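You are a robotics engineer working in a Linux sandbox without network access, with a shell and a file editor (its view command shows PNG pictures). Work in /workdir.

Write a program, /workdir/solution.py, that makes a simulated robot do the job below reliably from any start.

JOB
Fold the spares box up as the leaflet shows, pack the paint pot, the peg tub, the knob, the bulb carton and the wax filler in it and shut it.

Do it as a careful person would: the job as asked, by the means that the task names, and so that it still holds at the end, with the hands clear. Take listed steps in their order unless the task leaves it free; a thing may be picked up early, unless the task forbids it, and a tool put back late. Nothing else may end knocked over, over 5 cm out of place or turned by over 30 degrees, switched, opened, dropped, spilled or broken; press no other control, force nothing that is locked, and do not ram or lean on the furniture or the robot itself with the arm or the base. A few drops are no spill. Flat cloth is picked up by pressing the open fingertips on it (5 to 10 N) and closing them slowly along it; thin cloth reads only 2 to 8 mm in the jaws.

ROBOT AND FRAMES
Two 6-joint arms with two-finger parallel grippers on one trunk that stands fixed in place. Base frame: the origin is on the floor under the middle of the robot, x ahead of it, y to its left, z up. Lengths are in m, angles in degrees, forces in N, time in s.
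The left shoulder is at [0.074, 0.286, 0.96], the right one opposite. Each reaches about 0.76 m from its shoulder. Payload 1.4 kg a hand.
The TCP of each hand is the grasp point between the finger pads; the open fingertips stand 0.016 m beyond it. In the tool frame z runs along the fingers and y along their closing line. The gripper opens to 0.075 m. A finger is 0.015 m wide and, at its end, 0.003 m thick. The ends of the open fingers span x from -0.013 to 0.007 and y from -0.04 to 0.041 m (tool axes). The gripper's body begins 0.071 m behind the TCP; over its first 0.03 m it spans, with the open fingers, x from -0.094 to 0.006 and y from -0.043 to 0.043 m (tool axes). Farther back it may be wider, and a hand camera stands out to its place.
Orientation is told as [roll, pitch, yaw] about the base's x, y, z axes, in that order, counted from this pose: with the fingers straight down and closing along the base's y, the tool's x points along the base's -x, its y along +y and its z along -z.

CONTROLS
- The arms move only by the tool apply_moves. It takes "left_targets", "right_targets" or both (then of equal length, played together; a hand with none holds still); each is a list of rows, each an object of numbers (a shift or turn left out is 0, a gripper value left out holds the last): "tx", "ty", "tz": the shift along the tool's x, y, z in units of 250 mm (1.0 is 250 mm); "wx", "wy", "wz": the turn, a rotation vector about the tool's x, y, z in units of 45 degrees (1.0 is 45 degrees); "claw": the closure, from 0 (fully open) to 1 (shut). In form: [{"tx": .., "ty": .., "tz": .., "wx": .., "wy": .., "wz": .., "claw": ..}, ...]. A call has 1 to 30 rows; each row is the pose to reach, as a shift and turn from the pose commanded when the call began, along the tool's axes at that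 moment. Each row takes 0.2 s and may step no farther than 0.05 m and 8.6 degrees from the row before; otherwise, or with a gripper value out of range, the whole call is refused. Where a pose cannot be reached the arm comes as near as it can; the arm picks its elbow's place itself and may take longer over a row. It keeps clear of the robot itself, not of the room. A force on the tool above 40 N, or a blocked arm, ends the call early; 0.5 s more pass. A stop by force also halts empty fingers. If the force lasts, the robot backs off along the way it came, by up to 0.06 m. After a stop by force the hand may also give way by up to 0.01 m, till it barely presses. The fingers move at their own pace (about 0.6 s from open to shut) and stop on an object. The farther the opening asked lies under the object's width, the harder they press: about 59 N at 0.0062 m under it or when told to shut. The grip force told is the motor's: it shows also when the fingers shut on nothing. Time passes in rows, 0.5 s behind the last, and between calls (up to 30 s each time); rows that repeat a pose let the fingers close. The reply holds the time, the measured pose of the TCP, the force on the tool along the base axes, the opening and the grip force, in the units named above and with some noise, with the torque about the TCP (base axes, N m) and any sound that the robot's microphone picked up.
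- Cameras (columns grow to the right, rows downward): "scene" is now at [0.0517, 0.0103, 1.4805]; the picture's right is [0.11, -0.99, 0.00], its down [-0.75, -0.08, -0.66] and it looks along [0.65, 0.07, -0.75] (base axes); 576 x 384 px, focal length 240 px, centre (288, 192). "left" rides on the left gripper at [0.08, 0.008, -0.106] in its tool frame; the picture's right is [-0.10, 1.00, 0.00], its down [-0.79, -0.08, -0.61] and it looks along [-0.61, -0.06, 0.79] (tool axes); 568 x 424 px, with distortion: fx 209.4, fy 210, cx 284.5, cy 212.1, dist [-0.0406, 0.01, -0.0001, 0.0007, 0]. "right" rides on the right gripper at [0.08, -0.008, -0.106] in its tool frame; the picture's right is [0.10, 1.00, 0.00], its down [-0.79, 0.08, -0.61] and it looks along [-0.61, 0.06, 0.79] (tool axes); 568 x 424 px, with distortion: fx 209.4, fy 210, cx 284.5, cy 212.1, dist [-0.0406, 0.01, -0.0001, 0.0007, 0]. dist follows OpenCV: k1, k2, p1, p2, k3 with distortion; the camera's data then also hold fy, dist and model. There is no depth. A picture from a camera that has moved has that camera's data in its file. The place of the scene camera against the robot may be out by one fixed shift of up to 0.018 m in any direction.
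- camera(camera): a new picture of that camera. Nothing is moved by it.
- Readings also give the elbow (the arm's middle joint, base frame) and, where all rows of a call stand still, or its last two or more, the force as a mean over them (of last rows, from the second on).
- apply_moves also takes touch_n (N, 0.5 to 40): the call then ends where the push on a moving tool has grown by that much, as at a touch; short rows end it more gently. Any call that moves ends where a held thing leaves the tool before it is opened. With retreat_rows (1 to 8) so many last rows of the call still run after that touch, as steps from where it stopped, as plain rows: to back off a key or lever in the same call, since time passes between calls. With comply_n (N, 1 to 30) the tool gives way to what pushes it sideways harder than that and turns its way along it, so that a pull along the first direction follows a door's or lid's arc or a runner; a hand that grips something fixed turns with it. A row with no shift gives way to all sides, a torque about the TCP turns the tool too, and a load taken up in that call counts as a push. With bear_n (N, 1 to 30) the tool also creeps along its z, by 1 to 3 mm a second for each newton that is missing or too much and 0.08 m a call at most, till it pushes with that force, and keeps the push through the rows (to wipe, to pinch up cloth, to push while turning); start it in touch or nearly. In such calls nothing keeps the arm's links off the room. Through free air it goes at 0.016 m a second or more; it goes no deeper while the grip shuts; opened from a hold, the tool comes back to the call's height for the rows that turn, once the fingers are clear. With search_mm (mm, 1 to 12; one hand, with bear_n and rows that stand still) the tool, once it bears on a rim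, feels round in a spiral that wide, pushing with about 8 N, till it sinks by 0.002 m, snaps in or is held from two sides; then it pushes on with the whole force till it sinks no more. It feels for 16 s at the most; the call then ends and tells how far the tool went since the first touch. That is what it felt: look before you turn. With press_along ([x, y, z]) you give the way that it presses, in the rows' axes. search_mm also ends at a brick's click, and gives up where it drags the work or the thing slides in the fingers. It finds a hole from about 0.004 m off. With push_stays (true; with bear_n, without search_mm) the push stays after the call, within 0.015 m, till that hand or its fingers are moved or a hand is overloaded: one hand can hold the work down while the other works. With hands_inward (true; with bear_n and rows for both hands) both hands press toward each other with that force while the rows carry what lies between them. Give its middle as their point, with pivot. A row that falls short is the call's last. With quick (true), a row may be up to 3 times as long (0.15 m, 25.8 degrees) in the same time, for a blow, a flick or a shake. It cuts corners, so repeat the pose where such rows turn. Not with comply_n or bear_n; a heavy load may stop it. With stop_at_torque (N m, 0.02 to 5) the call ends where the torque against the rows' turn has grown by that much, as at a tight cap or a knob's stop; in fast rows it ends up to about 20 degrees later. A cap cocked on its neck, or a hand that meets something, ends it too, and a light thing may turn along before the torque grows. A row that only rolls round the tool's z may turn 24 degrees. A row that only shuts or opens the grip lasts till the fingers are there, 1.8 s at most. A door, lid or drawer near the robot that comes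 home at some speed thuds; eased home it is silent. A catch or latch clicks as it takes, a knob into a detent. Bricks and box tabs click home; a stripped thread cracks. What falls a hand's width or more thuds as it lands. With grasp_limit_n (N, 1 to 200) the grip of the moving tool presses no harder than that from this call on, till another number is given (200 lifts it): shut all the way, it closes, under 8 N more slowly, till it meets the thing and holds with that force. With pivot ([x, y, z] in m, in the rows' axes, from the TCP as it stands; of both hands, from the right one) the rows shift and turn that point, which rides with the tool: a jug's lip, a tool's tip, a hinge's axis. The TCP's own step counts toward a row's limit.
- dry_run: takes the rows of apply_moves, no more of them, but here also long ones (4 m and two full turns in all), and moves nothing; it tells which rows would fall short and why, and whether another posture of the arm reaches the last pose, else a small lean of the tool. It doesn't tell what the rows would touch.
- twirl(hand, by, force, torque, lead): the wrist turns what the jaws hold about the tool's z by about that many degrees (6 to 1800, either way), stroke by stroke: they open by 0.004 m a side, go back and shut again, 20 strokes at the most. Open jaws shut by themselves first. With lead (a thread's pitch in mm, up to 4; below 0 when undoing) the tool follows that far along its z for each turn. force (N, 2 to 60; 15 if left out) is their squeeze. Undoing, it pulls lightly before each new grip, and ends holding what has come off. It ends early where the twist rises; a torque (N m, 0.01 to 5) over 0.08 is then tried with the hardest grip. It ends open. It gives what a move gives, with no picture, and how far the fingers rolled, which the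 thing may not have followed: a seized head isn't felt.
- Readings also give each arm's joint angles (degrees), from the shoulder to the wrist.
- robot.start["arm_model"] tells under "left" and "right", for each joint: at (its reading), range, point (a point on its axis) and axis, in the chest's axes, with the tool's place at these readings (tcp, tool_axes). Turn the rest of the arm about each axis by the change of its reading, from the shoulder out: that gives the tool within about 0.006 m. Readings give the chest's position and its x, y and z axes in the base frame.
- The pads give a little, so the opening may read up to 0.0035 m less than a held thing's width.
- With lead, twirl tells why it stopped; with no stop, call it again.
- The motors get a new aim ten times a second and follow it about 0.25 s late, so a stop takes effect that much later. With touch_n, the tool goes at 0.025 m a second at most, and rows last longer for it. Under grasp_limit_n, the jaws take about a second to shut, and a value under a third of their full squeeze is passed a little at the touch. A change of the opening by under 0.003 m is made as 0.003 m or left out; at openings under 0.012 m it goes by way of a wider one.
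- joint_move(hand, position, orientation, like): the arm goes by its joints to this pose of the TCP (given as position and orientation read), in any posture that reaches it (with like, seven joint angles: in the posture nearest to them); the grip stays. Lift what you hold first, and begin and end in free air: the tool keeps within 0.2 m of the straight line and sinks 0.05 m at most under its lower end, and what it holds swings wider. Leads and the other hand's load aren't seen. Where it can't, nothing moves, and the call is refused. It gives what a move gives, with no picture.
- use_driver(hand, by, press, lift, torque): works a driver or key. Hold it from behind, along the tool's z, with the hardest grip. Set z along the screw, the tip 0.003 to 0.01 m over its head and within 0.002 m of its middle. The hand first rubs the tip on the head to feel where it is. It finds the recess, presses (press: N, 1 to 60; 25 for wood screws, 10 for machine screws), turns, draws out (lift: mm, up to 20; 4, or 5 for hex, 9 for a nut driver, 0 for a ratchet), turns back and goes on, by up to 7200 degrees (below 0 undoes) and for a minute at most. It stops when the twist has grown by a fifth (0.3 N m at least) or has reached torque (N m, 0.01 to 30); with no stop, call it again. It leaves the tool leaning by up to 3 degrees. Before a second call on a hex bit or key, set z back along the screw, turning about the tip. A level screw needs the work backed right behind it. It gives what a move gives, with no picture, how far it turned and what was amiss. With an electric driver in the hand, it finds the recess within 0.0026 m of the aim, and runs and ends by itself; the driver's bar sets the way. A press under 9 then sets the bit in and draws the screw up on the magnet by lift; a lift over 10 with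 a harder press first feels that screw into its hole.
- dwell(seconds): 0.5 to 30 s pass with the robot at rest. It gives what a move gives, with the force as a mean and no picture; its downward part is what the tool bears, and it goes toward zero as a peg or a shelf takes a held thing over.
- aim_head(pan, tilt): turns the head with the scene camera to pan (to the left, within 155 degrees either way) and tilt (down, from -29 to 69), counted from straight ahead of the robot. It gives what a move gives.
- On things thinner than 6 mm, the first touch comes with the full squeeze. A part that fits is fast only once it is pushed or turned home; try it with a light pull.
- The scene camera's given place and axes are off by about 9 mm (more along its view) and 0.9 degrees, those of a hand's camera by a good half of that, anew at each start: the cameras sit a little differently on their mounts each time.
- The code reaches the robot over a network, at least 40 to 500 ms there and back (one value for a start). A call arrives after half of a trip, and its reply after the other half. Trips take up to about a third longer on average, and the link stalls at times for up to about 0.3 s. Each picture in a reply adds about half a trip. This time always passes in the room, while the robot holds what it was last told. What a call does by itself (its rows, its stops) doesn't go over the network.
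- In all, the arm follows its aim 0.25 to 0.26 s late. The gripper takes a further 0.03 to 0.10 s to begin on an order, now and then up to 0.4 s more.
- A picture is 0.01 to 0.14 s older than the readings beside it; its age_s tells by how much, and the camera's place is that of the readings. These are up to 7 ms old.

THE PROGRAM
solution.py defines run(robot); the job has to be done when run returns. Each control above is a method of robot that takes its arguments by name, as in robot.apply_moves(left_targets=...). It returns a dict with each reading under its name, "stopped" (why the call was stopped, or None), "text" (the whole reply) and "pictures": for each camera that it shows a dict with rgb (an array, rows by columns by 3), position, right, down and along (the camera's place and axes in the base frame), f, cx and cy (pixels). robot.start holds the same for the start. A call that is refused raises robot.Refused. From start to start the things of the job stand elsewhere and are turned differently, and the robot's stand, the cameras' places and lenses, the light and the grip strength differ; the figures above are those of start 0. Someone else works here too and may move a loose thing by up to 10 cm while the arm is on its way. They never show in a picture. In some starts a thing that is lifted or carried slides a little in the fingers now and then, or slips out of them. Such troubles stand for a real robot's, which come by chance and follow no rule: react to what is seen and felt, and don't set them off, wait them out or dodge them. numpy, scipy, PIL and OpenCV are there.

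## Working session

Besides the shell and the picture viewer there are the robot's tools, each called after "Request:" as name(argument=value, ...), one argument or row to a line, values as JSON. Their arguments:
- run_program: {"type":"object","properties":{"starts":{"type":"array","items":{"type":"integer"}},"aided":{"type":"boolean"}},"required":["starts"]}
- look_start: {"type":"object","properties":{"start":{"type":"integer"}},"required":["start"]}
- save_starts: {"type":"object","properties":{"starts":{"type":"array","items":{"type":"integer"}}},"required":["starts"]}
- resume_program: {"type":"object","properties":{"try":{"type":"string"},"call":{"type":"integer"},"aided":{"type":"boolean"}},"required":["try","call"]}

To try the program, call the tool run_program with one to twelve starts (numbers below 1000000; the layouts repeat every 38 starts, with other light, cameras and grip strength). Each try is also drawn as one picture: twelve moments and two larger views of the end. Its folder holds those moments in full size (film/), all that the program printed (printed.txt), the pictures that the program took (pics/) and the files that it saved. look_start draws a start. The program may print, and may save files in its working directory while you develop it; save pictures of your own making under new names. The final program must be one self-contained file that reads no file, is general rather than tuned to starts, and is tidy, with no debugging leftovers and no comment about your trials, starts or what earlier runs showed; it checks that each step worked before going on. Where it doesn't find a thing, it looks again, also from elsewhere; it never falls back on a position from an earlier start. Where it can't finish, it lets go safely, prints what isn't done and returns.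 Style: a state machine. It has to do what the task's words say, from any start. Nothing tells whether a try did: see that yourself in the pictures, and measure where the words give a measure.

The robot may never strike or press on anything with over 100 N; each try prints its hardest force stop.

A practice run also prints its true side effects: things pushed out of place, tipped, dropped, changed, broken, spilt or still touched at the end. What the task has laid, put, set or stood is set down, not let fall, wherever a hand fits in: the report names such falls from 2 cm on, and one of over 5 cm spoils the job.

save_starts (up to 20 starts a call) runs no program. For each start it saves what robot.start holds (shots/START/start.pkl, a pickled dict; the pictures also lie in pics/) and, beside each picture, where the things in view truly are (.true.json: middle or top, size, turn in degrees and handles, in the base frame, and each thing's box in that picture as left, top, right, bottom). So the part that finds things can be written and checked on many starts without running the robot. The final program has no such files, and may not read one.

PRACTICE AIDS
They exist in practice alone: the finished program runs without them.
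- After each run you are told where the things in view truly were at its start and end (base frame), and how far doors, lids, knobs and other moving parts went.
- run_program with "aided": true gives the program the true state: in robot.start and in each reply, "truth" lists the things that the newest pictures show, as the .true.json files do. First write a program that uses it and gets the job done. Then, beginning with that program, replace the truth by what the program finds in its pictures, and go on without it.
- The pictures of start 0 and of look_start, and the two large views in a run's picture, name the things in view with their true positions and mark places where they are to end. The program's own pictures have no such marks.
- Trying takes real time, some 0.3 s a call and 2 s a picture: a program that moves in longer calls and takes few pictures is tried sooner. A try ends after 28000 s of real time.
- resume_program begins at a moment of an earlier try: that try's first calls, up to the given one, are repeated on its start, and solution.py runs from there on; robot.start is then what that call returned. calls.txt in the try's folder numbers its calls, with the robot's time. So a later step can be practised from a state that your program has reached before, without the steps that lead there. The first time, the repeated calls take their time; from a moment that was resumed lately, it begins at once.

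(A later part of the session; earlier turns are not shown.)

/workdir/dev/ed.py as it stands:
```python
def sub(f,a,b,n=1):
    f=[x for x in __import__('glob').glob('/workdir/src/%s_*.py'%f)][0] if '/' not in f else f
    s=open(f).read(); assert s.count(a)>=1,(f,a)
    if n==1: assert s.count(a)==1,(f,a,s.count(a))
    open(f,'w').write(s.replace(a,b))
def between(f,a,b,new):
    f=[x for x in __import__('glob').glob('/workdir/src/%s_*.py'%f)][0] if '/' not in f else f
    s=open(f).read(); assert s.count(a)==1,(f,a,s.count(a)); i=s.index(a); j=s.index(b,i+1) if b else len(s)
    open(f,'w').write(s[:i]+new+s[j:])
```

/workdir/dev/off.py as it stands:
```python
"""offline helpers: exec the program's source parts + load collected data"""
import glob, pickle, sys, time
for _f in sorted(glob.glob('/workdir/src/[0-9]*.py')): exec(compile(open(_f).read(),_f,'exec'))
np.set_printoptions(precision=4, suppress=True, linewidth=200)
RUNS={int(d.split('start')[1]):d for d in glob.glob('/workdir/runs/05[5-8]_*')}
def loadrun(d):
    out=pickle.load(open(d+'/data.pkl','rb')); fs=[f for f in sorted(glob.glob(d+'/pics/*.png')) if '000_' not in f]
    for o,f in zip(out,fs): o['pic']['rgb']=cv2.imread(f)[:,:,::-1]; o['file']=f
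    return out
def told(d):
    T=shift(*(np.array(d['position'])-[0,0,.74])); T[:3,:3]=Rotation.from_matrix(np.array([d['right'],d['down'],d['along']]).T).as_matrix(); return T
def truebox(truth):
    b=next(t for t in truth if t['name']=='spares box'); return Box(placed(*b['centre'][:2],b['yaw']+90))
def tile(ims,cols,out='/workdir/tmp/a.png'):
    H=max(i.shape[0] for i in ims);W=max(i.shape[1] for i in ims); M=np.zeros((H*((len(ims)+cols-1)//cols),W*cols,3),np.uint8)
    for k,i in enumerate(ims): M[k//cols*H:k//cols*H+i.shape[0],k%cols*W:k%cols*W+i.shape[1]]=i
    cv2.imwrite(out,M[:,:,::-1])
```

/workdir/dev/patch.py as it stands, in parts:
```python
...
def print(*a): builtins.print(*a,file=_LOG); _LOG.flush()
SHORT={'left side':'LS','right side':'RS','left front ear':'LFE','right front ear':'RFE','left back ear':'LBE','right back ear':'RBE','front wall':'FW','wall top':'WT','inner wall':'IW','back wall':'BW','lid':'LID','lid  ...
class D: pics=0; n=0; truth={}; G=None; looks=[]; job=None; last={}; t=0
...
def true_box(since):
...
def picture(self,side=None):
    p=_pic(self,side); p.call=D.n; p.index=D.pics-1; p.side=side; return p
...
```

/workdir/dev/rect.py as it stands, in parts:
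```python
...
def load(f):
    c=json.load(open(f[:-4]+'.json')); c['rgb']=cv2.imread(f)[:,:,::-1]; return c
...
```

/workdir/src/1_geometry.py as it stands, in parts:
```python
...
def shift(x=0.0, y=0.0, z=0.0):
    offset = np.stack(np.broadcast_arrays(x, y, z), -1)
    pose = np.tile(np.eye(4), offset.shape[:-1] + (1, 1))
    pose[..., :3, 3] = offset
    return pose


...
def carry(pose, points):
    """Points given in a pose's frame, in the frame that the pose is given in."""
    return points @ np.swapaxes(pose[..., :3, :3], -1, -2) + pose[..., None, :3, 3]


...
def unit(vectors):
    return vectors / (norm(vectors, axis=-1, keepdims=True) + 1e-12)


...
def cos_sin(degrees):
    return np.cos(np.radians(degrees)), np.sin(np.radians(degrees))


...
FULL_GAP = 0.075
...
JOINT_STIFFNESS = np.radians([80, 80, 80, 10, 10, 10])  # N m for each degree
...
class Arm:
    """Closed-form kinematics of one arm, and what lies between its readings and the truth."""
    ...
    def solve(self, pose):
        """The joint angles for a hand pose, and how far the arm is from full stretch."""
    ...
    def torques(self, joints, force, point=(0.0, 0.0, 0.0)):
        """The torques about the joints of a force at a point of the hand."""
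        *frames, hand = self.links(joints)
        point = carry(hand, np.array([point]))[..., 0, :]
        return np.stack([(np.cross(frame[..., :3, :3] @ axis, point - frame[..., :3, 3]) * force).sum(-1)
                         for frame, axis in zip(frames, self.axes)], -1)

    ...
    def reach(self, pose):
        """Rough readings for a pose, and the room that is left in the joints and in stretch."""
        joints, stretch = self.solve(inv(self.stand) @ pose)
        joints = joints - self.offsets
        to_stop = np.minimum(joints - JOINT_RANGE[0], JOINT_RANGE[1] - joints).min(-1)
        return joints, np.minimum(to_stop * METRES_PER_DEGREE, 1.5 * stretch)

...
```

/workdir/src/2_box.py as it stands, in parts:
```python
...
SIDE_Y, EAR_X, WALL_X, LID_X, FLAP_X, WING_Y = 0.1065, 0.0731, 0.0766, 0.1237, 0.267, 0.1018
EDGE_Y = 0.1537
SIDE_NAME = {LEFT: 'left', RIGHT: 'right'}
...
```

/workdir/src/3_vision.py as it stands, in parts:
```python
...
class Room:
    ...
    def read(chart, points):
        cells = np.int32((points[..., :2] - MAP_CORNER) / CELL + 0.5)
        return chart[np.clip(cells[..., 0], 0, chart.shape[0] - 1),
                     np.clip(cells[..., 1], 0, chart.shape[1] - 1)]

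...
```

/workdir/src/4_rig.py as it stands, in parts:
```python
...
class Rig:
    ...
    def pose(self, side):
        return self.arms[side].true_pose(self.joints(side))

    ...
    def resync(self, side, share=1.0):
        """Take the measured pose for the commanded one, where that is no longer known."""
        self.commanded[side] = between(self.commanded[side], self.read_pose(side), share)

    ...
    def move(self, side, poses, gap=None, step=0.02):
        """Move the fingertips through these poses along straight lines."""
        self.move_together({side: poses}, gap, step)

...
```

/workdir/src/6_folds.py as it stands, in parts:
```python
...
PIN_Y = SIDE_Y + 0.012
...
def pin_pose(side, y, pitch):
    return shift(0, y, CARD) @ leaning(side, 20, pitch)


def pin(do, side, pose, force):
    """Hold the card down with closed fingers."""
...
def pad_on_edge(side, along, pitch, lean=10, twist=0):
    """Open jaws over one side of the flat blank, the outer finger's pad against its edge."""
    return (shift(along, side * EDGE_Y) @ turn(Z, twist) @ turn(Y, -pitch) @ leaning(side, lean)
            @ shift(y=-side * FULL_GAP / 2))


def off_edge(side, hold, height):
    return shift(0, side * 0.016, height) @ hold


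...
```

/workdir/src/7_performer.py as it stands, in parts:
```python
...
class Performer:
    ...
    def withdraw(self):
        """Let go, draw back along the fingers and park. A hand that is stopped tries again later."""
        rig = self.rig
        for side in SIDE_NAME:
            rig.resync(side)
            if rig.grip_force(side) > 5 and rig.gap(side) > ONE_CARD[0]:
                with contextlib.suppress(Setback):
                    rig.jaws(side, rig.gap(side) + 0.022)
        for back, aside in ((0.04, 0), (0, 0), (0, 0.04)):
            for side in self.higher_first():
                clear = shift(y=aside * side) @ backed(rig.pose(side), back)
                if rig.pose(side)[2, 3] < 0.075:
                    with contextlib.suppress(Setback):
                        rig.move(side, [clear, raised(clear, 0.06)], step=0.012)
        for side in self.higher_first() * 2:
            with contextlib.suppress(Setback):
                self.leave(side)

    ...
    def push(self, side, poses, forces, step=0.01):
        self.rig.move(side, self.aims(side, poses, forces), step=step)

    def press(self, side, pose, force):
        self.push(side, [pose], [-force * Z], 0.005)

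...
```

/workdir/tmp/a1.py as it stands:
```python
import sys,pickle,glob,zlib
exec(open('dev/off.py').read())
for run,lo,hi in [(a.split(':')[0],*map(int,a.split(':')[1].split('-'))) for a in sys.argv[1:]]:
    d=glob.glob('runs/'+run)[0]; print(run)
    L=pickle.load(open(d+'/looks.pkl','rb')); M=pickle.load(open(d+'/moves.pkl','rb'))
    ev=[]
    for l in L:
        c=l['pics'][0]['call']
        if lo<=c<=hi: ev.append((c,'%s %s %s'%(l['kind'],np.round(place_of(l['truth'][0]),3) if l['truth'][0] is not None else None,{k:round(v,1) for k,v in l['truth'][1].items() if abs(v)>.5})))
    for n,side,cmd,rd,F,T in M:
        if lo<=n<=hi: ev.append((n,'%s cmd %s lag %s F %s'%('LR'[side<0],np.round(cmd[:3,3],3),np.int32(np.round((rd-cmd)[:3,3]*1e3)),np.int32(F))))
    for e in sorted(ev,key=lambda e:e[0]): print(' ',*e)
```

```bash
cd /workdir && cat > tmp/x1.py <<'EOF'
def experiment(job,do,r):
    side,pitch,along=1,30,0
    def rep(tag):
        P=inv(do.box.pose)@r.pose(-side); t=carry(P,np.array([[0,-side*.0375,0]]))[0]; n=D.n; r.picture(-side); _,A,tilt=true_box(n)
        print(tag,'tip',np.round((t-[0,-side*EDGE_Y,0])*1e3,1),'lean %.1f'%np.degrees(np.arcsin(P[2,1])),'F',np.int32(do.box.pose[:3,:3].T@r.reading[SIDE_NAME[-side]+'_contact_force']),'tilt',tilt,{SHORT[k]:round(v,1) for k,v in A.items() if abs(v)>.6})
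    hold = pad_on_edge(-side, along, pitch)
    do.reach(-side, off_edge(-side, hold, 0.06), FULL_GAP)
    pinned = pin(do, side, pin_pose(side, side * PIN_Y, 15), 18)
    do.move(-side, [off_edge(-side, hold, 0.012)]); rep('above')
    do.press(-side, off_edge(-side, hold, 0), 3); rep('down')
    for f in (0,4,8): do.push(-side, [hold], [[0, side * f, -3]], 0.008); rep('push %d'%f)
    for angle in (0,2,4,6,8,12,16):
        angles=np.array([angle*1.]); squeeze=8
        cos, sin = cos_sin(angles)
        radius, raising = SIDE_Y + EDGE_Y, np.minimum(angles / 12, 2)
        poses = (shift(0, side * radius * (1 - cos), radius * sin) @ [pad_on_edge(-side, along, pitch + 0.5 * angle, 10 - 0.4 * angle) for angle in angles])
        forces = np.c_[0 * cos, side * (squeeze * cos + raising * sin), raising * cos - squeeze * sin]
        do.push(-side, list(poses), forces, 0.008); rep('lift %d'%angle)
EOF
dev/build resume=080_start12:88 exp=tmp/x1.py
cat > tmp/j1.py <<'EOF'
exec(open('dev/off.py').read())
def comp(arm,j,point): 
    J=np.array([arm.torques(j,f,point) for f in np.eye(3)]); return J@np.diag(np.pi/180/JOINT_STIFFNESS)@J.T*1e3
for run,calls in (('080_start36',(55,56,58,59)),('080_start0',(55,56,58,59,60)),('080_start12',(54,55,56,57,58,59,96)),('080_start19',(55,56,58,59,60))):
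    M=pickle.load(open('runs/%s/moves.pkl'%run,'rb')); last={}
    for n,side,cmd,rd,F,T in M:
        if n in calls:
            a=Arm(side); j=a.solve(rd)[0]; C=comp(a,j,(0,side*.0375,0)); d=unit((cmd-last[side])[:3,3]*[1,1,0])
            print(run,n,'LR'[side<0],'Czz %.1f Czd %.1f Cdd %.1f'%(C[2,2],C[2]@d,d@C@d),'moved',np.int32((cmd-last[side])[:3,3]*1e3),'lag',np.int32((rd-cmd)[:3,3]*1e3),'F',np.int32(F),'dq',np.round(j-a.solve(cmd)[0],1))
        last[side]=cmd
EOF
python3 tmp/j1.py
```

```text
/workdir/runs/080_start12/state_088.pkl fold
080_start36 55 L Czz 0.9 Czd -1.5 Cdd 9.3 moved [ -8   0 -16] lag [2 0 4] F [-1  0  6] dq [ 0.2 -0.9 -0.6  1.3  0.6 -0. ]
080_start36 56 L Czz 0.9 Czd 0.6 Cdd 10.1 moved [ 19 -15   1] lag [-16  13   0] F [-2  1  9] dq [-0.  -0.4  0.2  4.4  1.9 -1.4]
080_start36 58 R Czz 5.5 Czd -4.1 Cdd 8.2 moved [ -6  -7 -26] lag [ 4  4 17] F [-6 -2  4] dq [-0.1 -0.6 -2.5  2.  -0.6  0.1]
080_start36 59 R Czz 5.6 Czd -0.8 Cdd 8.1 moved [-18  14   0] lag [21 -7 16] F [ 2 -1  5] dq [-1.6 -0.7 -2.4  1.   0.8 -0.6]
080_start0 55 L Czz 3.2 Czd -3.1 Cdd 9.4 moved [ -8   2 -21] lag [ 4 -1  8] F [-1  0  2] dq [ 0.1 -0.8 -0.6  0.4 -0.   0.4]
080_start0 56 L Czz 3.3 Czd -0.8 Cdd 6.4 moved [ -7 -21   0] lag [12 15  6] F [1 2 3] dq [-0.9 -0.7 -0.8 -0.1  3.  -0.6]
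080_start0 58 R Czz 2.7 Czd -2.8 Cdd 9.6 moved [ -9  -7 -22] lag [5 3 9] F [-2 -1  4] dq [-0.  -1.1 -0.3  0.  -0.   0.1]
080_start0 59 R Czz 2.6 Czd 1.9 Cdd 8.5 moved [ 8 22  2] lag [ -3 -17   5] F [ 0 -2  3] dq [-1.  -1.2  0.1  3.5  1.3 -1.3]
080_start0 60 L Czz 3.4 Czd 0.4 Cdd 6.4 moved [ -7 -74   7] lag [12 24  0] F [-2  3  1] dq [-1.4 -0.3 -0.5  0.2  4.9 -1.2]
080_start0 60 R Czz 2.8 Czd -0.4 Cdd 5.9 moved [ 12 -32  15] lag [ -4 -12  -4] F [ 0 -1  0] dq [-0.6  0.2 -0.1  2.3  1.4 -0.2]
080_start12 54 L Czz 2.6 Czd -0.4 Cdd 5.9 moved [  0   0 -19] lag [0 1 5] F [0 0 2] dq [-0.  -0.8  0.1  0.4  0.2 -0. ]
080_start12 55 L Czz 2.5 Czd -1.3 Cdd 7.4 moved [-10 -20   0] lag [ 8 13  3] F [-2  1  2] dq [-0.7 -0.6 -0.6 -1.4  1.9 -0.4]
080_start12 56 R Czz 4.2 Czd 2.8 Cdd 8.6 moved [  1   3 -37] lag [0 2 3] F [1 3 0] dq [ 0.2 -0.2 -0.3  0.1 -0.1  0. ]
080_start12 57 R Czz 4.0 Czd -2.7 Cdd 8.9 moved [ -5 -10 -26] lag [ 3  4 11] F [2 4 3] dq [-0.1 -1.2 -0.2 -0.  -0.2  0.1]
080_start12 58 R Czz 3.9 Czd 2.3 Cdd 8.7 moved [ 9 22  3] lag [ -7 -14   6] F [-2 -4  2] dq [-0.2 -1.3  0.5  4.1 -0.1 -0.5]
080_start12 59 L Czz 1.2 Czd -0.2 Cdd 7.0 moved [ -88 -129    8] lag [ 4 19 -2] F [0 5 1] dq [-0.8  0.3 -0.6 -0.5  4.6 -0.9]
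080_start12 59 R Czz 3.2 Czd -1.1 Cdd 6.4 moved [ 42 -87  13] lag [ -2 -21  -5] F [ 0 -5  0] dq [-0.7 -0.1  0.8  2.9  2.2 -0.8]
080_start12 96 R Czz 4.5 Czd -4.4 Cdd 8.7 moved [-10 -11 -27] lag [ 6  6 15] F [0 0 4] dq [-0.  -1.3 -0.8  0.2  0.   0.2]
080_start19 55 L Czz 1.2 Czd 1.8 Cdd 7.2 moved [  1   2 -37] lag [0 1 2] F [0 0 1] dq [-0.1 -0.4 -0.2  0.5  0.2  0. ]
080_start19 56 L Czz 1.0 Czd -2.0 Cdd 10.1 moved [ -8   0 -16] lag [1 0 3] F [-2  0  5] dq [ 0.  -0.8 -0.   0.5 -0.   0.1]
080_start19 58 R Czz 3.1 Czd 2.8 Cdd 9.1 moved [  1   3 -37] lag [2 0 0] F [0 0 1] dq [-0.1  0.1 -0.2 -0.2  0.2 -0. ]
080_start19 59 R Czz 3.0 Czd -2.9 Cdd 9.5 moved [ -5  -7 -21] lag [ 4  3 10] F [-1 -2  5] dq [-0.1 -1.4 -0.1  0.1  0.1  0. ]
080_start19 60 R Czz 2.9 Czd 1.5 Cdd 7.7 moved [-2 23  2] lag [  5 -17   7] F [ 0 -4  5] dq [-0.9 -1.5  0.6  2.5  2.6 -0.8]
```

Request:
resume_program(
  try="080_start12",
  call=88,
  aided=true,
)

```text
start 12: the program ran to its end; ended at 239 s after 31 calls; force stops 0; side effects: spares right side is still touched; spares left side is still touched; picture: runs/081_start12/film.png
truly, at the start (base frame, m): spares box middle [0.418, 0.291, 0.741], turned -112.0 degrees; paint pot middle [0.64, -0.123, 0.77], turned -132.0 degrees; spares box inside top [0.419, 0.29, 0.743], turned -112.0 degrees; peg tub middle [0.567, -0.171, 0.765], turned -132.0 degrees; knob middle [0.575, -0.065, 0.766], turned -132.0 degrees; bulb carton middle [0.498, -0.106, 0.768], turned -124.0 degrees; wax filler middle [0.484, -0.011, 0.762], turned -137.0 degrees; spares box right side middle [0.369, 0.17, 0.741], turned to 0.0 degrees (shut 90.0, open 0.0); spares box right front ear middle [0.274, 0.208, 0.741], turned to -0.0 degrees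 (shut 90.0, open 0.0); spares box right back ear middle [0.462, 0.133, 0.741], turned to 0.0 degrees (shut 90.0, open 0.0); spares box front wall middle [0.325, 0.328, 0.741], turned to -0.0 degrees (shut 90.0, open 0.0); spares box back wall middle [0.511, 0.253, 0.741], turned to -0.0 degrees (shut 90.0, open 0.0); spares box wall top middle [0.3, 0.338, 0.741], turned to -0.0 degrees (shut 90.0, open 0.0); spares box inner wall middle [0.276, 0.348, 0.741], turned to 0.0 degrees (shut 90.0, open 0.0); spares box right lid wing middle [0.557, 0.105, 0.741], turned to 0.0 degrees (shut 90.0, open 0.0); spares box lid middle [0.599, 0.217, 0.741], turned to 0.0 degrees (shut 90.0, open 0.0)
truly, at the end (base frame, m): spares box middle [0.396, 0.208, 0.766], turned -78.0 degrees; paint pot middle [0.64, -0.123, 0.77], turned -132.0 degrees; spares box inside top [0.397, 0.209, 0.767], turned -78.0 degrees; peg tub middle [0.567, -0.171, 0.765], turned -132.0 degrees; knob middle [0.575, -0.065, 0.766], turned -132.0 degrees; bulb carton middle [0.498, -0.106, 0.768], turned -124.0 degrees; wax filler middle [0.484, -0.011, 0.762], turned -137.0 degrees; spares box left side middle [0.369, 0.333, 0.741], turned to 13.1 degrees (shut 90.0, open 0.0); spares box right side middle [0.422, 0.084, 0.797], turned to 3.4 degrees (shut 90.0, open 0.0); spares box left front ear middle [0.269, 0.311, 0.742], turned to 0.0 degrees (shut 90.0, open 0.0); spares box right front ear middle [0.322, 0.063, 0.797], turned to 0.0 degrees (shut 90.0, open 0.0); spares box left back ear middle [0.466, 0.353, 0.742], turned to 0.1 degrees (shut 90.0, open 0.0); spares box right back ear middle [0.52, 0.106, 0.797], turned to 0.0 degrees (shut 90.0, open 0.0); spares box front wall middle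 [0.298, 0.187, 0.767], turned to 1.9 degrees (shut 90.0, open 0.0); spares box back wall middle [0.494, 0.229, 0.767], turned to 3.6 degrees (shut 90.0, open 0.0); spares box wall top middle [0.271, 0.182, 0.767], turned to -0.0 degrees (shut 90.0, open 0.0)
truly, parts that move: spares box right side turns from 90 (shut) to 0 (open) degrees: 0 at the start, 0 to 3.4 on the way, 3.4 at the end; spares box right front ear turns from 90 (shut) to 0 (open) degrees: -0 at the start, -0 to -0 on the way, 0 at the end; spares box right back ear turns from 90 (shut) to 0 (open) degrees: 0 at the start, 0 to 0 on the way, 0 at the end; spares box front wall turns from 90 (shut) to 0 (open) degrees: -0 at the start, -0 to 1.9 on the way, 1.9 at the end; spares box back wall turns from 90 (shut) to 0 (open) degrees: -0 at the start, -0 to 3.6 on the way, 3.6 at the end; spares box wall top turns from 90 (shut) to 0 (open) degrees: -0 at the start, -0 to -0 on the way, -0 at the end; spares box inner wall turns from 90 (shut) to 0 (open) degrees: 0 at the start, 0 to 0 on the way, -0 at the end; spares box right lid wing turns from 90 (shut) to 0 (open) degrees: 0 at the start, 0 to 0 on the way, 0 at the end
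```

```bash
cd /workdir && cat runs/081_start12/log.txt; sed -n 1,30p dev/pic; ls runs/081_start12/pics | head -30
```

```text
above tip [  0.6 -13.9  14.9] lean 8.7 F [1 0 0] tilt 0 {}
down tip [ -5.1 -20.8  -0.3] lean 7.9 F [-3 -1  4] tilt 0 {}
push 0 tip [ -6.4 -17.3  -0.5] lean 5.7 F [-4 -3  5] tilt 0 {}
push 4 tip [-5.7  1.6 -0.1] lean 8.7 F [-2 -3  4] tilt 0 {}
push 8 tip [-1.9  6.7  0.7] lean 9.9 F [-3 -9  2] tilt 0 {}
lift 0 tip [-0.2  6.8  1.6] lean 9.9 F [-1 -7  0] tilt 0 {}
lift 2 tip [-0.   7.2  3.5] lean 9.4 F [ 2 -4  0] tilt 0 {}
lift 4 tip [-0.3  7.4 12.1] lean 8.4 F [-1 -7  0] tilt 2 {'LS': 2.1}
lift 6 tip [-0.3  7.7 19.4] lean 7.6 F [ 0 -7  0] tilt 4 {'LS': 3.6, 'RS': 0.9, 'BW': 1.0}
lift 8 tip [-0.5  8.9 29.4] lean 6.7 F [ 3 -4 -1] tilt 6 {'LS': 5.6, 'RS': 1.4, 'FW': 0.9, 'BW': 1.6}
lift 12 tip [-0.9 11.3 47.4] lean 5.1 F [-1 -7 -1] tilt 10 {'LS': 9.5, 'RS': 2.3, 'FW': 1.5, 'BW': 2.7}
lift 16 tip [-1.4 14.8 63.6] lean 3.9 F [-1 -8  0] tilt 13 {'LS': 13.1, 'RS': 3.4, 'FW': 1.9, 'BW': 3.6}
END #119 t=239 cpu=1
#!/usr/bin/env python3
"""dev/pic RUN calls(a-b,c) [cam] [mont args] -> montage of the pictures of those calls"""
import sys,glob,os,subprocess,shutil
d=sorted(glob.glob('/workdir/runs/'+sys.argv[1]+'*'))[0]; L=[l.split() for l in open(d+'/piclist.txt')]; F=[f for f in sorted(glob.glob(d+'/pics/*.png'),key=lambda f:int(os.path.basename(f).split('_')[0])) if '/000_' not in f][-len(L):]
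R=[(int(p.split('-')[0]),int(p.split('-')[-1])) for p in sys.argv[2].split(',')]; a=sys.argv[3:]; cam=a.pop(0) if a and not a[0].startswith('-') else ''
out=[]; os.makedirs('/tmp/pp',exist_ok=True)
for (n,c),f in zip(L,F):
    if any(x<=int(n)<=y for x,y in R) and cam in c: out.append('/tmp/pp/c%s_%s.png'%(n,c)); shutil.copy(f,out[-1])
subprocess.run(['python3','/workdir/dev/mont.py']+out+a)
110_scene.json
110_scene.png
114_left.json
114_left.png
115_scene.json
115_scene.png
119_right.json
119_right.png
121_right.json
121_right.png
123_right.json
123_right.png
125_right.json
125_right.png
128_right.json
128_right.png
130_right.json
130_right.png
132_right.json
132_right.png
134_right.json
134_right.png
136_right.json
136_right.png
138_right.json
138_right.png
140_right.json
140_right.png
142_right.json
142_right.png
```

```bash
cd /workdir && python3 tmp/a1.py 080_start0:322-338 080_start31:339-349 080_start36:199-204; grep -h "^ *33[12]\b" runs/080_start0/calls.txt | cut -c1-400
```

```text
080_start0
  322 R cmd [ 0.244 -0.034  0.11 ] lag [2 0 3] F [0 0 0]
  323 R cmd [ 0.34  -0.026  0.089] lag [-7 -3  1] F [-3 -2  0]
  324 R cmd [ 0.344 -0.025  0.088] lag [-8 -3  1] F [-1  0  0]
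  325 R cmd [ 0.353 -0.023  0.089] lag [-11  -5   0] F [-4 -4  0]
  326 R cmd [ 0.361 -0.022  0.088] lag [-16  -6  -1] F [-4 -1  0]
  327 R cmd [ 0.369 -0.021  0.086] lag [-22  -7  -1] F [-4 -1  3]
  328 R cmd [ 0.377 -0.019  0.086] lag [-26  -8  -1] F [-4  0  2]
  329 R cmd [ 0.384 -0.018  0.084] lag [-28  -9   1] F [-2  2  4]
  330 R cmd [ 0.389 -0.018  0.08 ] lag [-31  -9   2] F [-5  0  3]
  331 R cmd [ 0.358 -0.027  0.082] lag [0 0 0] F [-5  0  3]
  332 L cmd [0.4   0.104 0.023] lag [1 0 0] F [0 0 0]
  333 L cmd [0.402 0.105 0.124] lag [-2  2 -7] F [0 0 0]
  334 L cmd [0.289 0.434 0.326] lag [10 -1  1] F [0 0 0]
  335 R cmd [ 0.282 -0.484  0.322] lag [ 8  0 -9] F [1 0 0]
  336 L cmd [0.372 0.273 0.275] lag [4 1 2] F [1 0 1]
  337 R cmd [ 0.37  -0.264  0.273] lag [ 6  0 -4] F [ 0  0 -1]
  338 inspect [ 0.542  0.038 16.503] {'left front ear': 81.7, 'left side': 77.6, 'inner wall': 1.4, 'wall top': 5.9, 'front wall': 51.3, 'right front ear': 81.8, 'right side': 72.6, 'left back ear': 81.5, 'right back ear': 80.8}
080_start31
  339 R cmd [0.355 0.065 0.086] lag [-8  0  2] F [-1  0  0]
  340 R cmd [0.359 0.064 0.086] lag [-7  0  3] F [-2  0  1]
  341 R cmd [0.368 0.064 0.086] lag [-10   0   2] F [-4 -2  0]
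  342 R cmd [0.376 0.063 0.084] lag [-15   0   3] F [-6 -4  0]
  343 R cmd [0.361 0.063 0.088] lag [0 0 0] F [-2  0  1]
  344 L cmd [0.44  0.195 0.024] lag [0 0 0] F [1 0 0]
  345 L cmd [0.44  0.196 0.124] lag [ 0  0 -7] F [ 2 -1  0]
  346 L cmd [0.28  0.451 0.327] lag [ 3 -1  0] F [0 0 0]
  347 R cmd [ 0.291 -0.46   0.309] lag [10  0  2] F [0 0 0]
  348 R cmd [ 0.374 -0.249  0.268] lag [ 3 -1 -2] F [ 0  0 -1]
  349 L cmd [0.369 0.289 0.275] lag [ 2  2 -3] F [0 0 0]
080_start36
  199 R cmd [ 0.434  0.03  -0.077] lag [29 41 79] F [ 1  0 19]
  200 L cmd [0.291 0.257 0.025] lag [ 4 -1  0] F [0 0 1]
  201 L cmd [0.288 0.26  0.012] lag [0 0 0] F [0 0 3]
  202 L cmd [0.277 0.257 0.111] lag [-2  1 -4] F [ 0  0 -2]
  203 R cmd [0.463 0.056 0.099] lag [-21 -21 -78] F [0 0 0]
  204 R cmd [0.442 0.034 0.08 ] lag [-23 -27 -73] F [-3 -1  0]
331 758.0 s apply_moves
332 759.1 s apply_moves
```

```bash
cd /workdir && grep -n "inner wall #" -A4 runs/080_start12/log.txt | cut -c1-200 | head -34; grep -n "== pack" -A3 runs/080_start31/log.txt | cut -c1-150 | head -24; grep "LW=\|RW=" runs/080_start{0,1,31}/log.txt | cut -c1-110
```

```text
64:== inner wall #517 t=1246 (0.402 0.149 39.4) -1 10 0
65-Setback: the tabs did not click home.
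66-== recover #659 t=1411
67- inspect #668 (0.450 0.182 44.6) err -1 2 -0.3  WT=50(+4) FW=52 RFE=82(-6) 
68-  choose room 28 (0.401 0.146 48) -1 10 0
--
70:== inner wall #684 t=1472 (0.400 0.150 48.1) -1 10 0
71- look #687 (0.401 0.147 48.4) err 1 -3 0.6   
72-Setback: the tabs did not click home.
73-== recover #814 t=1619
74- inspect #823 (0.402 0.143 48.6) err -1 3 -0.0  IW=1(-9) WT=46(+7) 
75:== inner wall #823 t=1642 (0.401 0.146 48.6) -1 10 0
76- look #826 (0.402 0.143 48.7) err 2 -1 0.3  IW=1(-9) WT=46(+7) FW=41 
77-Setback: the tabs did not click home.
78-== recover #954 t=1795
79- inspect #963 (0.402 0.138 49.1) err -1 3 -0.2  RS=78 
80:== inner wall #963 t=1818 (0.401 0.141 48.8) -1 10 0
81-Setback: the tabs did not click home.
82-== recover #1094 t=1973
83- inspect #1103 (0.404 0.130 50.4) err -0 2 -0.3   
84:== inner wall #1103 t=1996 (0.404 0.132 50.0) -1 10 0
85-  #1126 apply_moves stopped in row 1 (right hand): the held thing left the tool; the commanded pose is now the measured one 
86-  #1162 apply_moves stopped in row 1 (right hand): the arm was blocked; the commanded pose is now the measured one 
87-Setback: a move was stopped: stopped in row 1 (right hand): the arm was blocked; the commanded pose is now the measured one.
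88-== recover #1162 t=2091
--
92:== inner wall #1188 t=2153 (0.402 0.149 32.2) -1 10 0
93-== give_up #1188 t=2153
94-Not done: inner wall, lid flap, left lid wing, right lid wing, back wall, packing, shutting
95-END #1188 t=2153 cpu=237
76:== pack #700 t=1489
77-  wax filler L room 20 worth 58 head -180 tilt 38 0 (0.333 -0.199 73.4) -> (-0.011 -0.060 -0.0)
78-  find wax filler 2 1 err 1 4 3, 0 
79- look #711 (0.391 0.147 16.0) err -1 3 0.0   
--
81:== pack #725 t=1535
82-  knob L room 19 worth 45 head -60 tilt 45 0 (0.443 -0.204 6.4) -> (0.038 0.020 -75.0)
83-  find knob 2 1 err -1 5 4, -0 
84- inspect #749 (0.393 0.147 16.3) err -4 3 -0.5   
85:== pack #749 t=1577
86-  bulb carton R room 20 worth 57 head 0 tilt 38 0 (0.390 -0.275 86.2) -> (-0.016 0.055 0.0)
87-  find bulb carton 2 -1 err -4 -3 2, 1 
88- inspect #772 (0.392 0.147 16.1) err -4 2 -0.5   
89:== pack #772 t=1620
90-  paint pot R room 20 worth 48 head 0 tilt 20 0 (0.528 -0.224 1.6) -> (-0.007 -0.005 30.0)
91-  find paint pot 2 -1 err -2 -0 1, -0 
92- inspect #796 (0.392 0.147 16.1) err -3 2 -0.4   
93:== pack #796 t=1661
94-Setback: there is no room left in the box.
95-== recover #796 t=1661
96- inspect #803 (0.392 0.147 16.1) err -4 3 -0.5   
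97:== pack #803 t=1677
98-Setback: there is no room left in the box.
99-== recover #803 t=1677
runs/080_start0/log.txt: inspect #503 (0.380 0.070 39.5) err -3 1 -0.0  LW=53(-3) 
runs/080_start0/log.txt: inspect #549 (0.391 0.014 24.8) err -3 0 -0.2  RW=87 
runs/080_start0/log.txt: inspect #582 (0.334 0.124 23.6) err -3 2 -0.3  LW=87 
runs/080_start0/log.txt: look #620 (0.338 0.125 23.0) err -2 1 -0.1  RBE=85(+3) RW=87(+8) 
runs/080_start0/log.txt: look #753 (0.385 0.013 23.9) err -2 1 0.1  RW=87(+5) 
runs/080_start0/log.txt: look #801 (0.462 -0.004 -30.0) err -1 -1 0.0  LID=16(-4) RW=87(+7) TK=61(+11) 
runs/080_start0/log.txt: look #820 (0.469 0.005 -27.7) err -3 -6 0.2  BW=90 LID=60 RBE=90(-6) RW=87(+7) 
runs/080_start1/log.txt: look #187 (0.411 0.140 25.3) err 0 1 0.1  LS=9 RS=80 LW=10(-12) 
runs/080_start1/log.txt: inspect #211 (0.419 0.137 26.1) err -0 3 -0.5  LS=80 LW=10(-7) 
runs/080_start1/log.txt: look #214 (0.419 0.137 26.1) err -0 -1 -0.5  LW=10(-7) 
runs/080_start1/log.txt: inspect #227 (0.419 0.163 16.5) err -1 2 -0.5  LW=10(-6) 
runs/080_start1/log.txt: inspect #517 (0.385 0.138 47.3) err -3 1 -0.2  LW=52 
runs/080_start1/log.txt: inspect #609 (0.280 0.244 -23.3) err -1 -0 -0.4  RW=54 
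runs/080_start1/log.txt: inspect #626 (0.284 0.244 -23.0) err -2 1 -0.1  LW=87 
runs/080_start1/log.txt: inspect #694 (0.368 0.148 14.8) err -5 0 -0.5  LBE=85 BW=40 RW=87 
runs/080_start31/log.txt: inspect #521 (0.365 0.023 44.3) err -2 2 0.1  LW=53 
runs/080_start31/log.txt: inspect #567 (0.390 0.035 18.8) err -5 0 -0.3  RW=53 
runs/080_start31/log.txt: inspect #600 (0.328 0.081 15.8) err -4 3 0.1  LW=87 
runs/080_start31/log.txt: look #636 (0.277 0.138 16.3) err -2 2 -0.1  RW=87(+13) 
runs/080_start31/log.txt: look #687 (0.347 0.147 15.8) err -9 -1 -0.9  RBE=85 RW=87(+12) 
```

```bash
cd /workdir && cat > tmp/q.py <<'EOF'
import pickle,glob,sys
for d in sorted(glob.glob('runs/%s_*'%sys.argv[1])):
    out=[]
    for l in pickle.load(open(d+'/looks.pkl','rb')):
        A=l['truth'][1]
        for k in ('left side','right side'):
            if l['kind']=='look' and l['before'][1][k]==18: out.append('%s %.0f (%.0f)'%(k[0],A.get(k,-99),l['after'][1][k]))
    print(d,out)
EOF
python3 tmp/q.py 080; cat > tmp/e.py <<'EOF'
exec(open('dev/ed.py').read())
sub('7',"            rig.resync(side)\n            if rig.grip_force","            with contextlib.suppress(Setback):\n                rig.move(side, [rig.pose(side)])\n        for side in SIDE_NAME:\n            if rig.grip_force")
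sub('7',"if rig.pose(side)[2, 3] < 0.075:","if rig.pose(side)[2, 3] < (0.15 if back else 0.06):")
sub('7','"""Let go, draw back along the fingers and park. A hand that is stopped tries again later."""','"""Ease off, let go, draw back and park. A hand that is stopped tries again later."""')
EOF
python3 tmp/e.py; dev/build resume=080_start12:517 snap=1 once=1 setbacks=1
```

```text
runs/080_start0 ['l 10 (11)', 'r 8 (9)']
runs/080_start1 ['r 10 (10)', 'l 9 (9)']
runs/080_start12 ['l 10 (10)', 'r 9 (9)']
runs/080_start19 ['r 10 (11)']
runs/080_start31 ['l 10 (11)', 'r 9 (8)']
runs/080_start36 ['r 10 (10)']
/workdir/runs/080_start12/state_517.pkl fold
```

Request:
resume_program(
  try="080_start12",
  call=517,
  aided=true,
)

```text
start 12: the program ran to its end; ended at 1448 s after 292 calls; force stops 0; side effects: none; picture: runs/082_start12/film.png
truly, at the start (base frame, m): spares box middle [0.418, 0.291, 0.741], turned -112.0 degrees; paint pot middle [0.64, -0.123, 0.77], turned -132.0 degrees; spares box inside top [0.419, 0.29, 0.743], turned -112.0 degrees; peg tub middle [0.567, -0.171, 0.765], turned -132.0 degrees; knob middle [0.575, -0.065, 0.766], turned -132.0 degrees; bulb carton middle [0.498, -0.106, 0.768], turned -124.0 degrees; wax filler middle [0.484, -0.011, 0.762], turned -137.0 degrees; spares box right side middle [0.369, 0.17, 0.741], turned to 0.0 degrees (shut 90.0, open 0.0); spares box right front ear middle [0.274, 0.208, 0.741], turned to -0.0 degrees (shut 90.0, open 0.0); spares box right back ear middle [0.462, 0.133, 0.741], turned to 0.0 degrees (shut 90.0, open 0.0); spares box front wall middle [0.325, 0.328, 0.741], turned to -0.0 degrees (shut 90.0, open 0.0); spares box back wall middle [0.511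, 0.253, 0.741], turned to -0.0 degrees (shut 90.0, open 0.0); spares box wall top middle [0.3, 0.338, 0.741], turned to -0.0 degrees (shut 90.0, open 0.0); spares box inner wall middle [0.276, 0.348, 0.741], turned to 0.0 degrees (shut 90.0, open 0.0); spares box right lid wing middle [0.557, 0.105, 0.741], turned to 0.0 degrees (shut 90.0, open 0.0); spares box lid middle [0.599, 0.217, 0.741], turned to 0.0 degrees (shut 90.0, open 0.0)
truly, at the end (base frame, m): spares box middle [0.428, 0.175, 0.741], turned -43.0 degrees; paint pot middle [0.64, -0.123, 0.77], turned -132.0 degrees; spares box inside top [0.429, 0.176, 0.743], turned -43.0 degrees; peg tub middle [0.567, -0.171, 0.765], turned -132.0 degrees; knob middle [0.575, -0.065, 0.766], turned -132.0 degrees; bulb carton middle [0.498, -0.106, 0.768], turned -124.0 degrees; wax filler middle [0.484, -0.011, 0.762], turned -137.0 degrees; spares box left side middle [0.348, 0.251, 0.765], turned to 80.6 degrees (shut 90.0, open 0.0); spares box left back ear middle [0.42, 0.289, 0.769], turned to 80.6 degrees (shut 90.0, open 0.0); spares box left lid wing middle [0.477, 0.401, 0.748], turned to 1.3 degrees (shut 90.0, open 0.0); spares box left front ear middle [0.316, 0.175, 0.769], turned to 81.7 degrees (shut 90.0, open 0.0); spares box inner wall middle [0.362, 0.104, 0.805], turned to 1.5 degrees (shut 90.0, open 0.0); spares box back wall middle [0.497, 0.247, 0.743], turned to 3.8 degrees (shut 90.0, open 0.0)
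truly, parts that move: spares box right side turns from 90 (shut) to 0 (open) degrees: 0 at the start, 0 to 135.3 on the way, 79.9 at the end; spares box right front ear turns from 90 (shut) to 0 (open) degrees: -0 at the start, -1.3 to 139.5 on the way, 82 at the end; spares box right back ear turns from 90 (shut) to 0 (open) degrees: 0 at the start, -3.9 to 138.2 on the way, 80.7 at the end; spares box front wall turns from 90 (shut) to 0 (open) degrees: -0 at the start, -0 to 90.8 on the way, 48.4 at the end; spares box back wall turns from 90 (shut) to 0 (open) degrees: -0 at the start, -0 to 19.5 on the way, 3.8 at the end; spares box wall top turns from 90 (shut) to 0 (open) degrees: -0 at the start, -0 to 107.3 on the way, 61.7 at the end; spares box inner wall turns from 90 (shut) to 0 (open) degrees: 0 at the start, 0 to 13.1 on the way, 1.5 at the end; spares box right lid wing turns from 90 (shut) to 0 (open) degrees: 0 at the start, 0 to 1.5 on the way, 1.3 at the end
```

```bash
cd /workdir && cut -c1-150 runs/082_start12/log.txt | head -48
```

```text
== inner wall #518 t=1248 (0.402 0.149 39.4) -1 10 0
  #527 move roll_front:22 L lag[0 0 1] g2 F[-2  0  0]   LS=90 LFE=86
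  #530 move roll_front:27 R lag[-11  -1   5] g0 F[-4 -5  3] (0.409 0.147 40.8)  LFE=89 FW=82 WT=6 IW=5 RFE=87 RS=74 RBE=81
  #534 push lever:94 R lag[-11  -2   3] g0 F[-4 -4  1]   FW=88 RFE=89
  #536 push lever:94 R lag[-14  -2   1] g0 F[-3 -3  0]   RFE=91
  #538 push lever:94 R lag[-19  -2   3] g0 F[2 1 1]   FW=91 WT=9 IW=8
  #540 push lever:94 R lag[-23  -2   4] g0 F[-4 -4  1]   WT=12
  #542 push lever:94 R lag[-26  -2   6] g0 F[-4 -3  2] (0.411 0.148 41.6)  WT=14 IW=11 RFE=93
  #544 push lever:94 R lag[-27  -2   6] g0 F[-2 -3  3]   LFE=93 WT=19
  #546 push lever:94 R lag[-27  -2   8] g0 F[-3 -2  4]   WT=22 RFE=96
  #548 push lever:94 R lag[-27  -2   6] g0 F[-1 -1  4]   LFE=96 WT=30 RFE=98
  #550 move roll_front:29 R lag[ 7 -1 17] g50 F[-4 -5  4] (0.413 0.151 42.5)  LFE=90 WT=53 RFE=104 RS=78
  #557 move roll_front:34 R lag[17  1 19] g50 F[1 0 5]   WT=75 RFE=106 RS=86
  #559 move roll_front:34 R lag[19  0 23] g40 F[-1 -2  6]   
  #561 move roll_front:34 R lag[18  1 37] g36 F[ 0  0 12]   RFE=104
  #563 move roll_front:34 R lag[18  1 49] g30 F[-1 -2 17]   WT=78 IW=9
  #565 move roll_front:34 R lag[17  1 54] g23 F[-1 -1 21]   RFE=101
  #567 move roll_front:34 R lag[17  1 31] g20 F[ 0  1 10]   WT=80 IW=6
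  #569 jaws click_inne:41 R lag[20  0 31] g0 F[0 0 7] (0.416 0.153 43.0)  RFE=98
  #571 jaws click_inne:43 R lag[26  1 33] g28 F[0 0 7]   FW=85 WT=83 RFE=92
  #581 push press:75 R lag[43  4 58] g28 F[-2 -2 17]   WT=86 IW=4
  #583 push press:75 R lag[48  4 64] g28 F[-1  0 17]   WT=90 RS=88
  #585 move sink:17 R lag[24  2 34] g28 F[0 0 8]   FW=81 RFE=89
  #587 jaws pinch:22 R lag[20  1 32] g0 F[0 0 8]   LFE=94 FW=91 WT=84 RFE=95
  #589 jaws pinch:24 R lag[21  1 33] g4 F[-1 -1  7]   LFE=91 FW=88 RFE=92
  #593 jaws pinch:24 R lag[21  1 33] g4 F[ 0 -1  8] (0.420 0.157 43.1)  
  #595 jaws pinch:22 R lag[22  2 33] g0 F[0 0 8]   FW=85 WT=86 RFE=90
  #597 jaws pinch:24 R lag[22  1 33] g4 F[0 0 6]   LFE=89
  #599 jaws pinch:22 R lag[21  2 33] g0 F[-1 -1  8]   FW=83
  #601 jaws pinch:24 R lag[21  2 33] g4 F[0 0 8]   
  #605 jaws pinch:24 R lag[22  2 33] g4 F[-1  0  7] (0.423 0.159 43.2)  FW=80
  #607 jaws pinch:22 R lag[22  1 33] g0 F[ 0 -1  9]   WT=89
  #609 jaws pinch:24 R lag[22  2 33] g4 F[0 0 8]   FW=77
  #611 jaws pinch:22 R lag[22  1 33] g0 F[0 0 6]   WT=92
  #613 jaws pinch:24 R lag[22  1 33] g4 F[0 0 7]   
  #615 jaws pinch:22 R lag[23  1 33] g0 F[ 0 -1  7]   FW=74
  #617 jaws pinch:24 R lag[23  1 32] g4 F[0 0 7]   
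  #619 jaws pinch:22 R lag[23  1 32] g0 F[-1 -1  7]   WT=94
  #621 jaws pinch:24 R lag[22  1 32] g4 F[-1 -1  6]   FW=71 IW=6
  #625 jaws pinch:24 R lag[22  2 32] g4 F[0 0 6]   WT=97
  #627 jaws pinch:22 R lag[22  1 32] g0 F[ 0 -1  6]   FW=68
  #629 jaws pinch:24 R lag[21  1 31] g4 F[ 0 -1  7] (0.425 0.162 43.5)  
  #631 jaws pinch:22 R lag[21  1 31] g0 F[-1 -1  7]   FW=65 WT=100
  #635 jaws click_inne:43 R lag[17  0 30] g28 F[0 0 7] (0.431 0.167 44.1)  
  #649 move sink:17 R lag[17 -1 30] g28 F[-2 -2  8]   
  #651 jaws pinch:22 R lag[21 -1 30] g0 F[-1  0  7]   LFE=86 FW=54 RFE=86
  #653 jaws pinch:24 R lag[20 -1 30] g4 F[-1 -1  7]   WT=102
  #655 jaws pinch:22 R lag[14 -2 27] g0 F[-1  0  7]   LS=87 LFE=84 FW=42 WT=105 RFE=84
```

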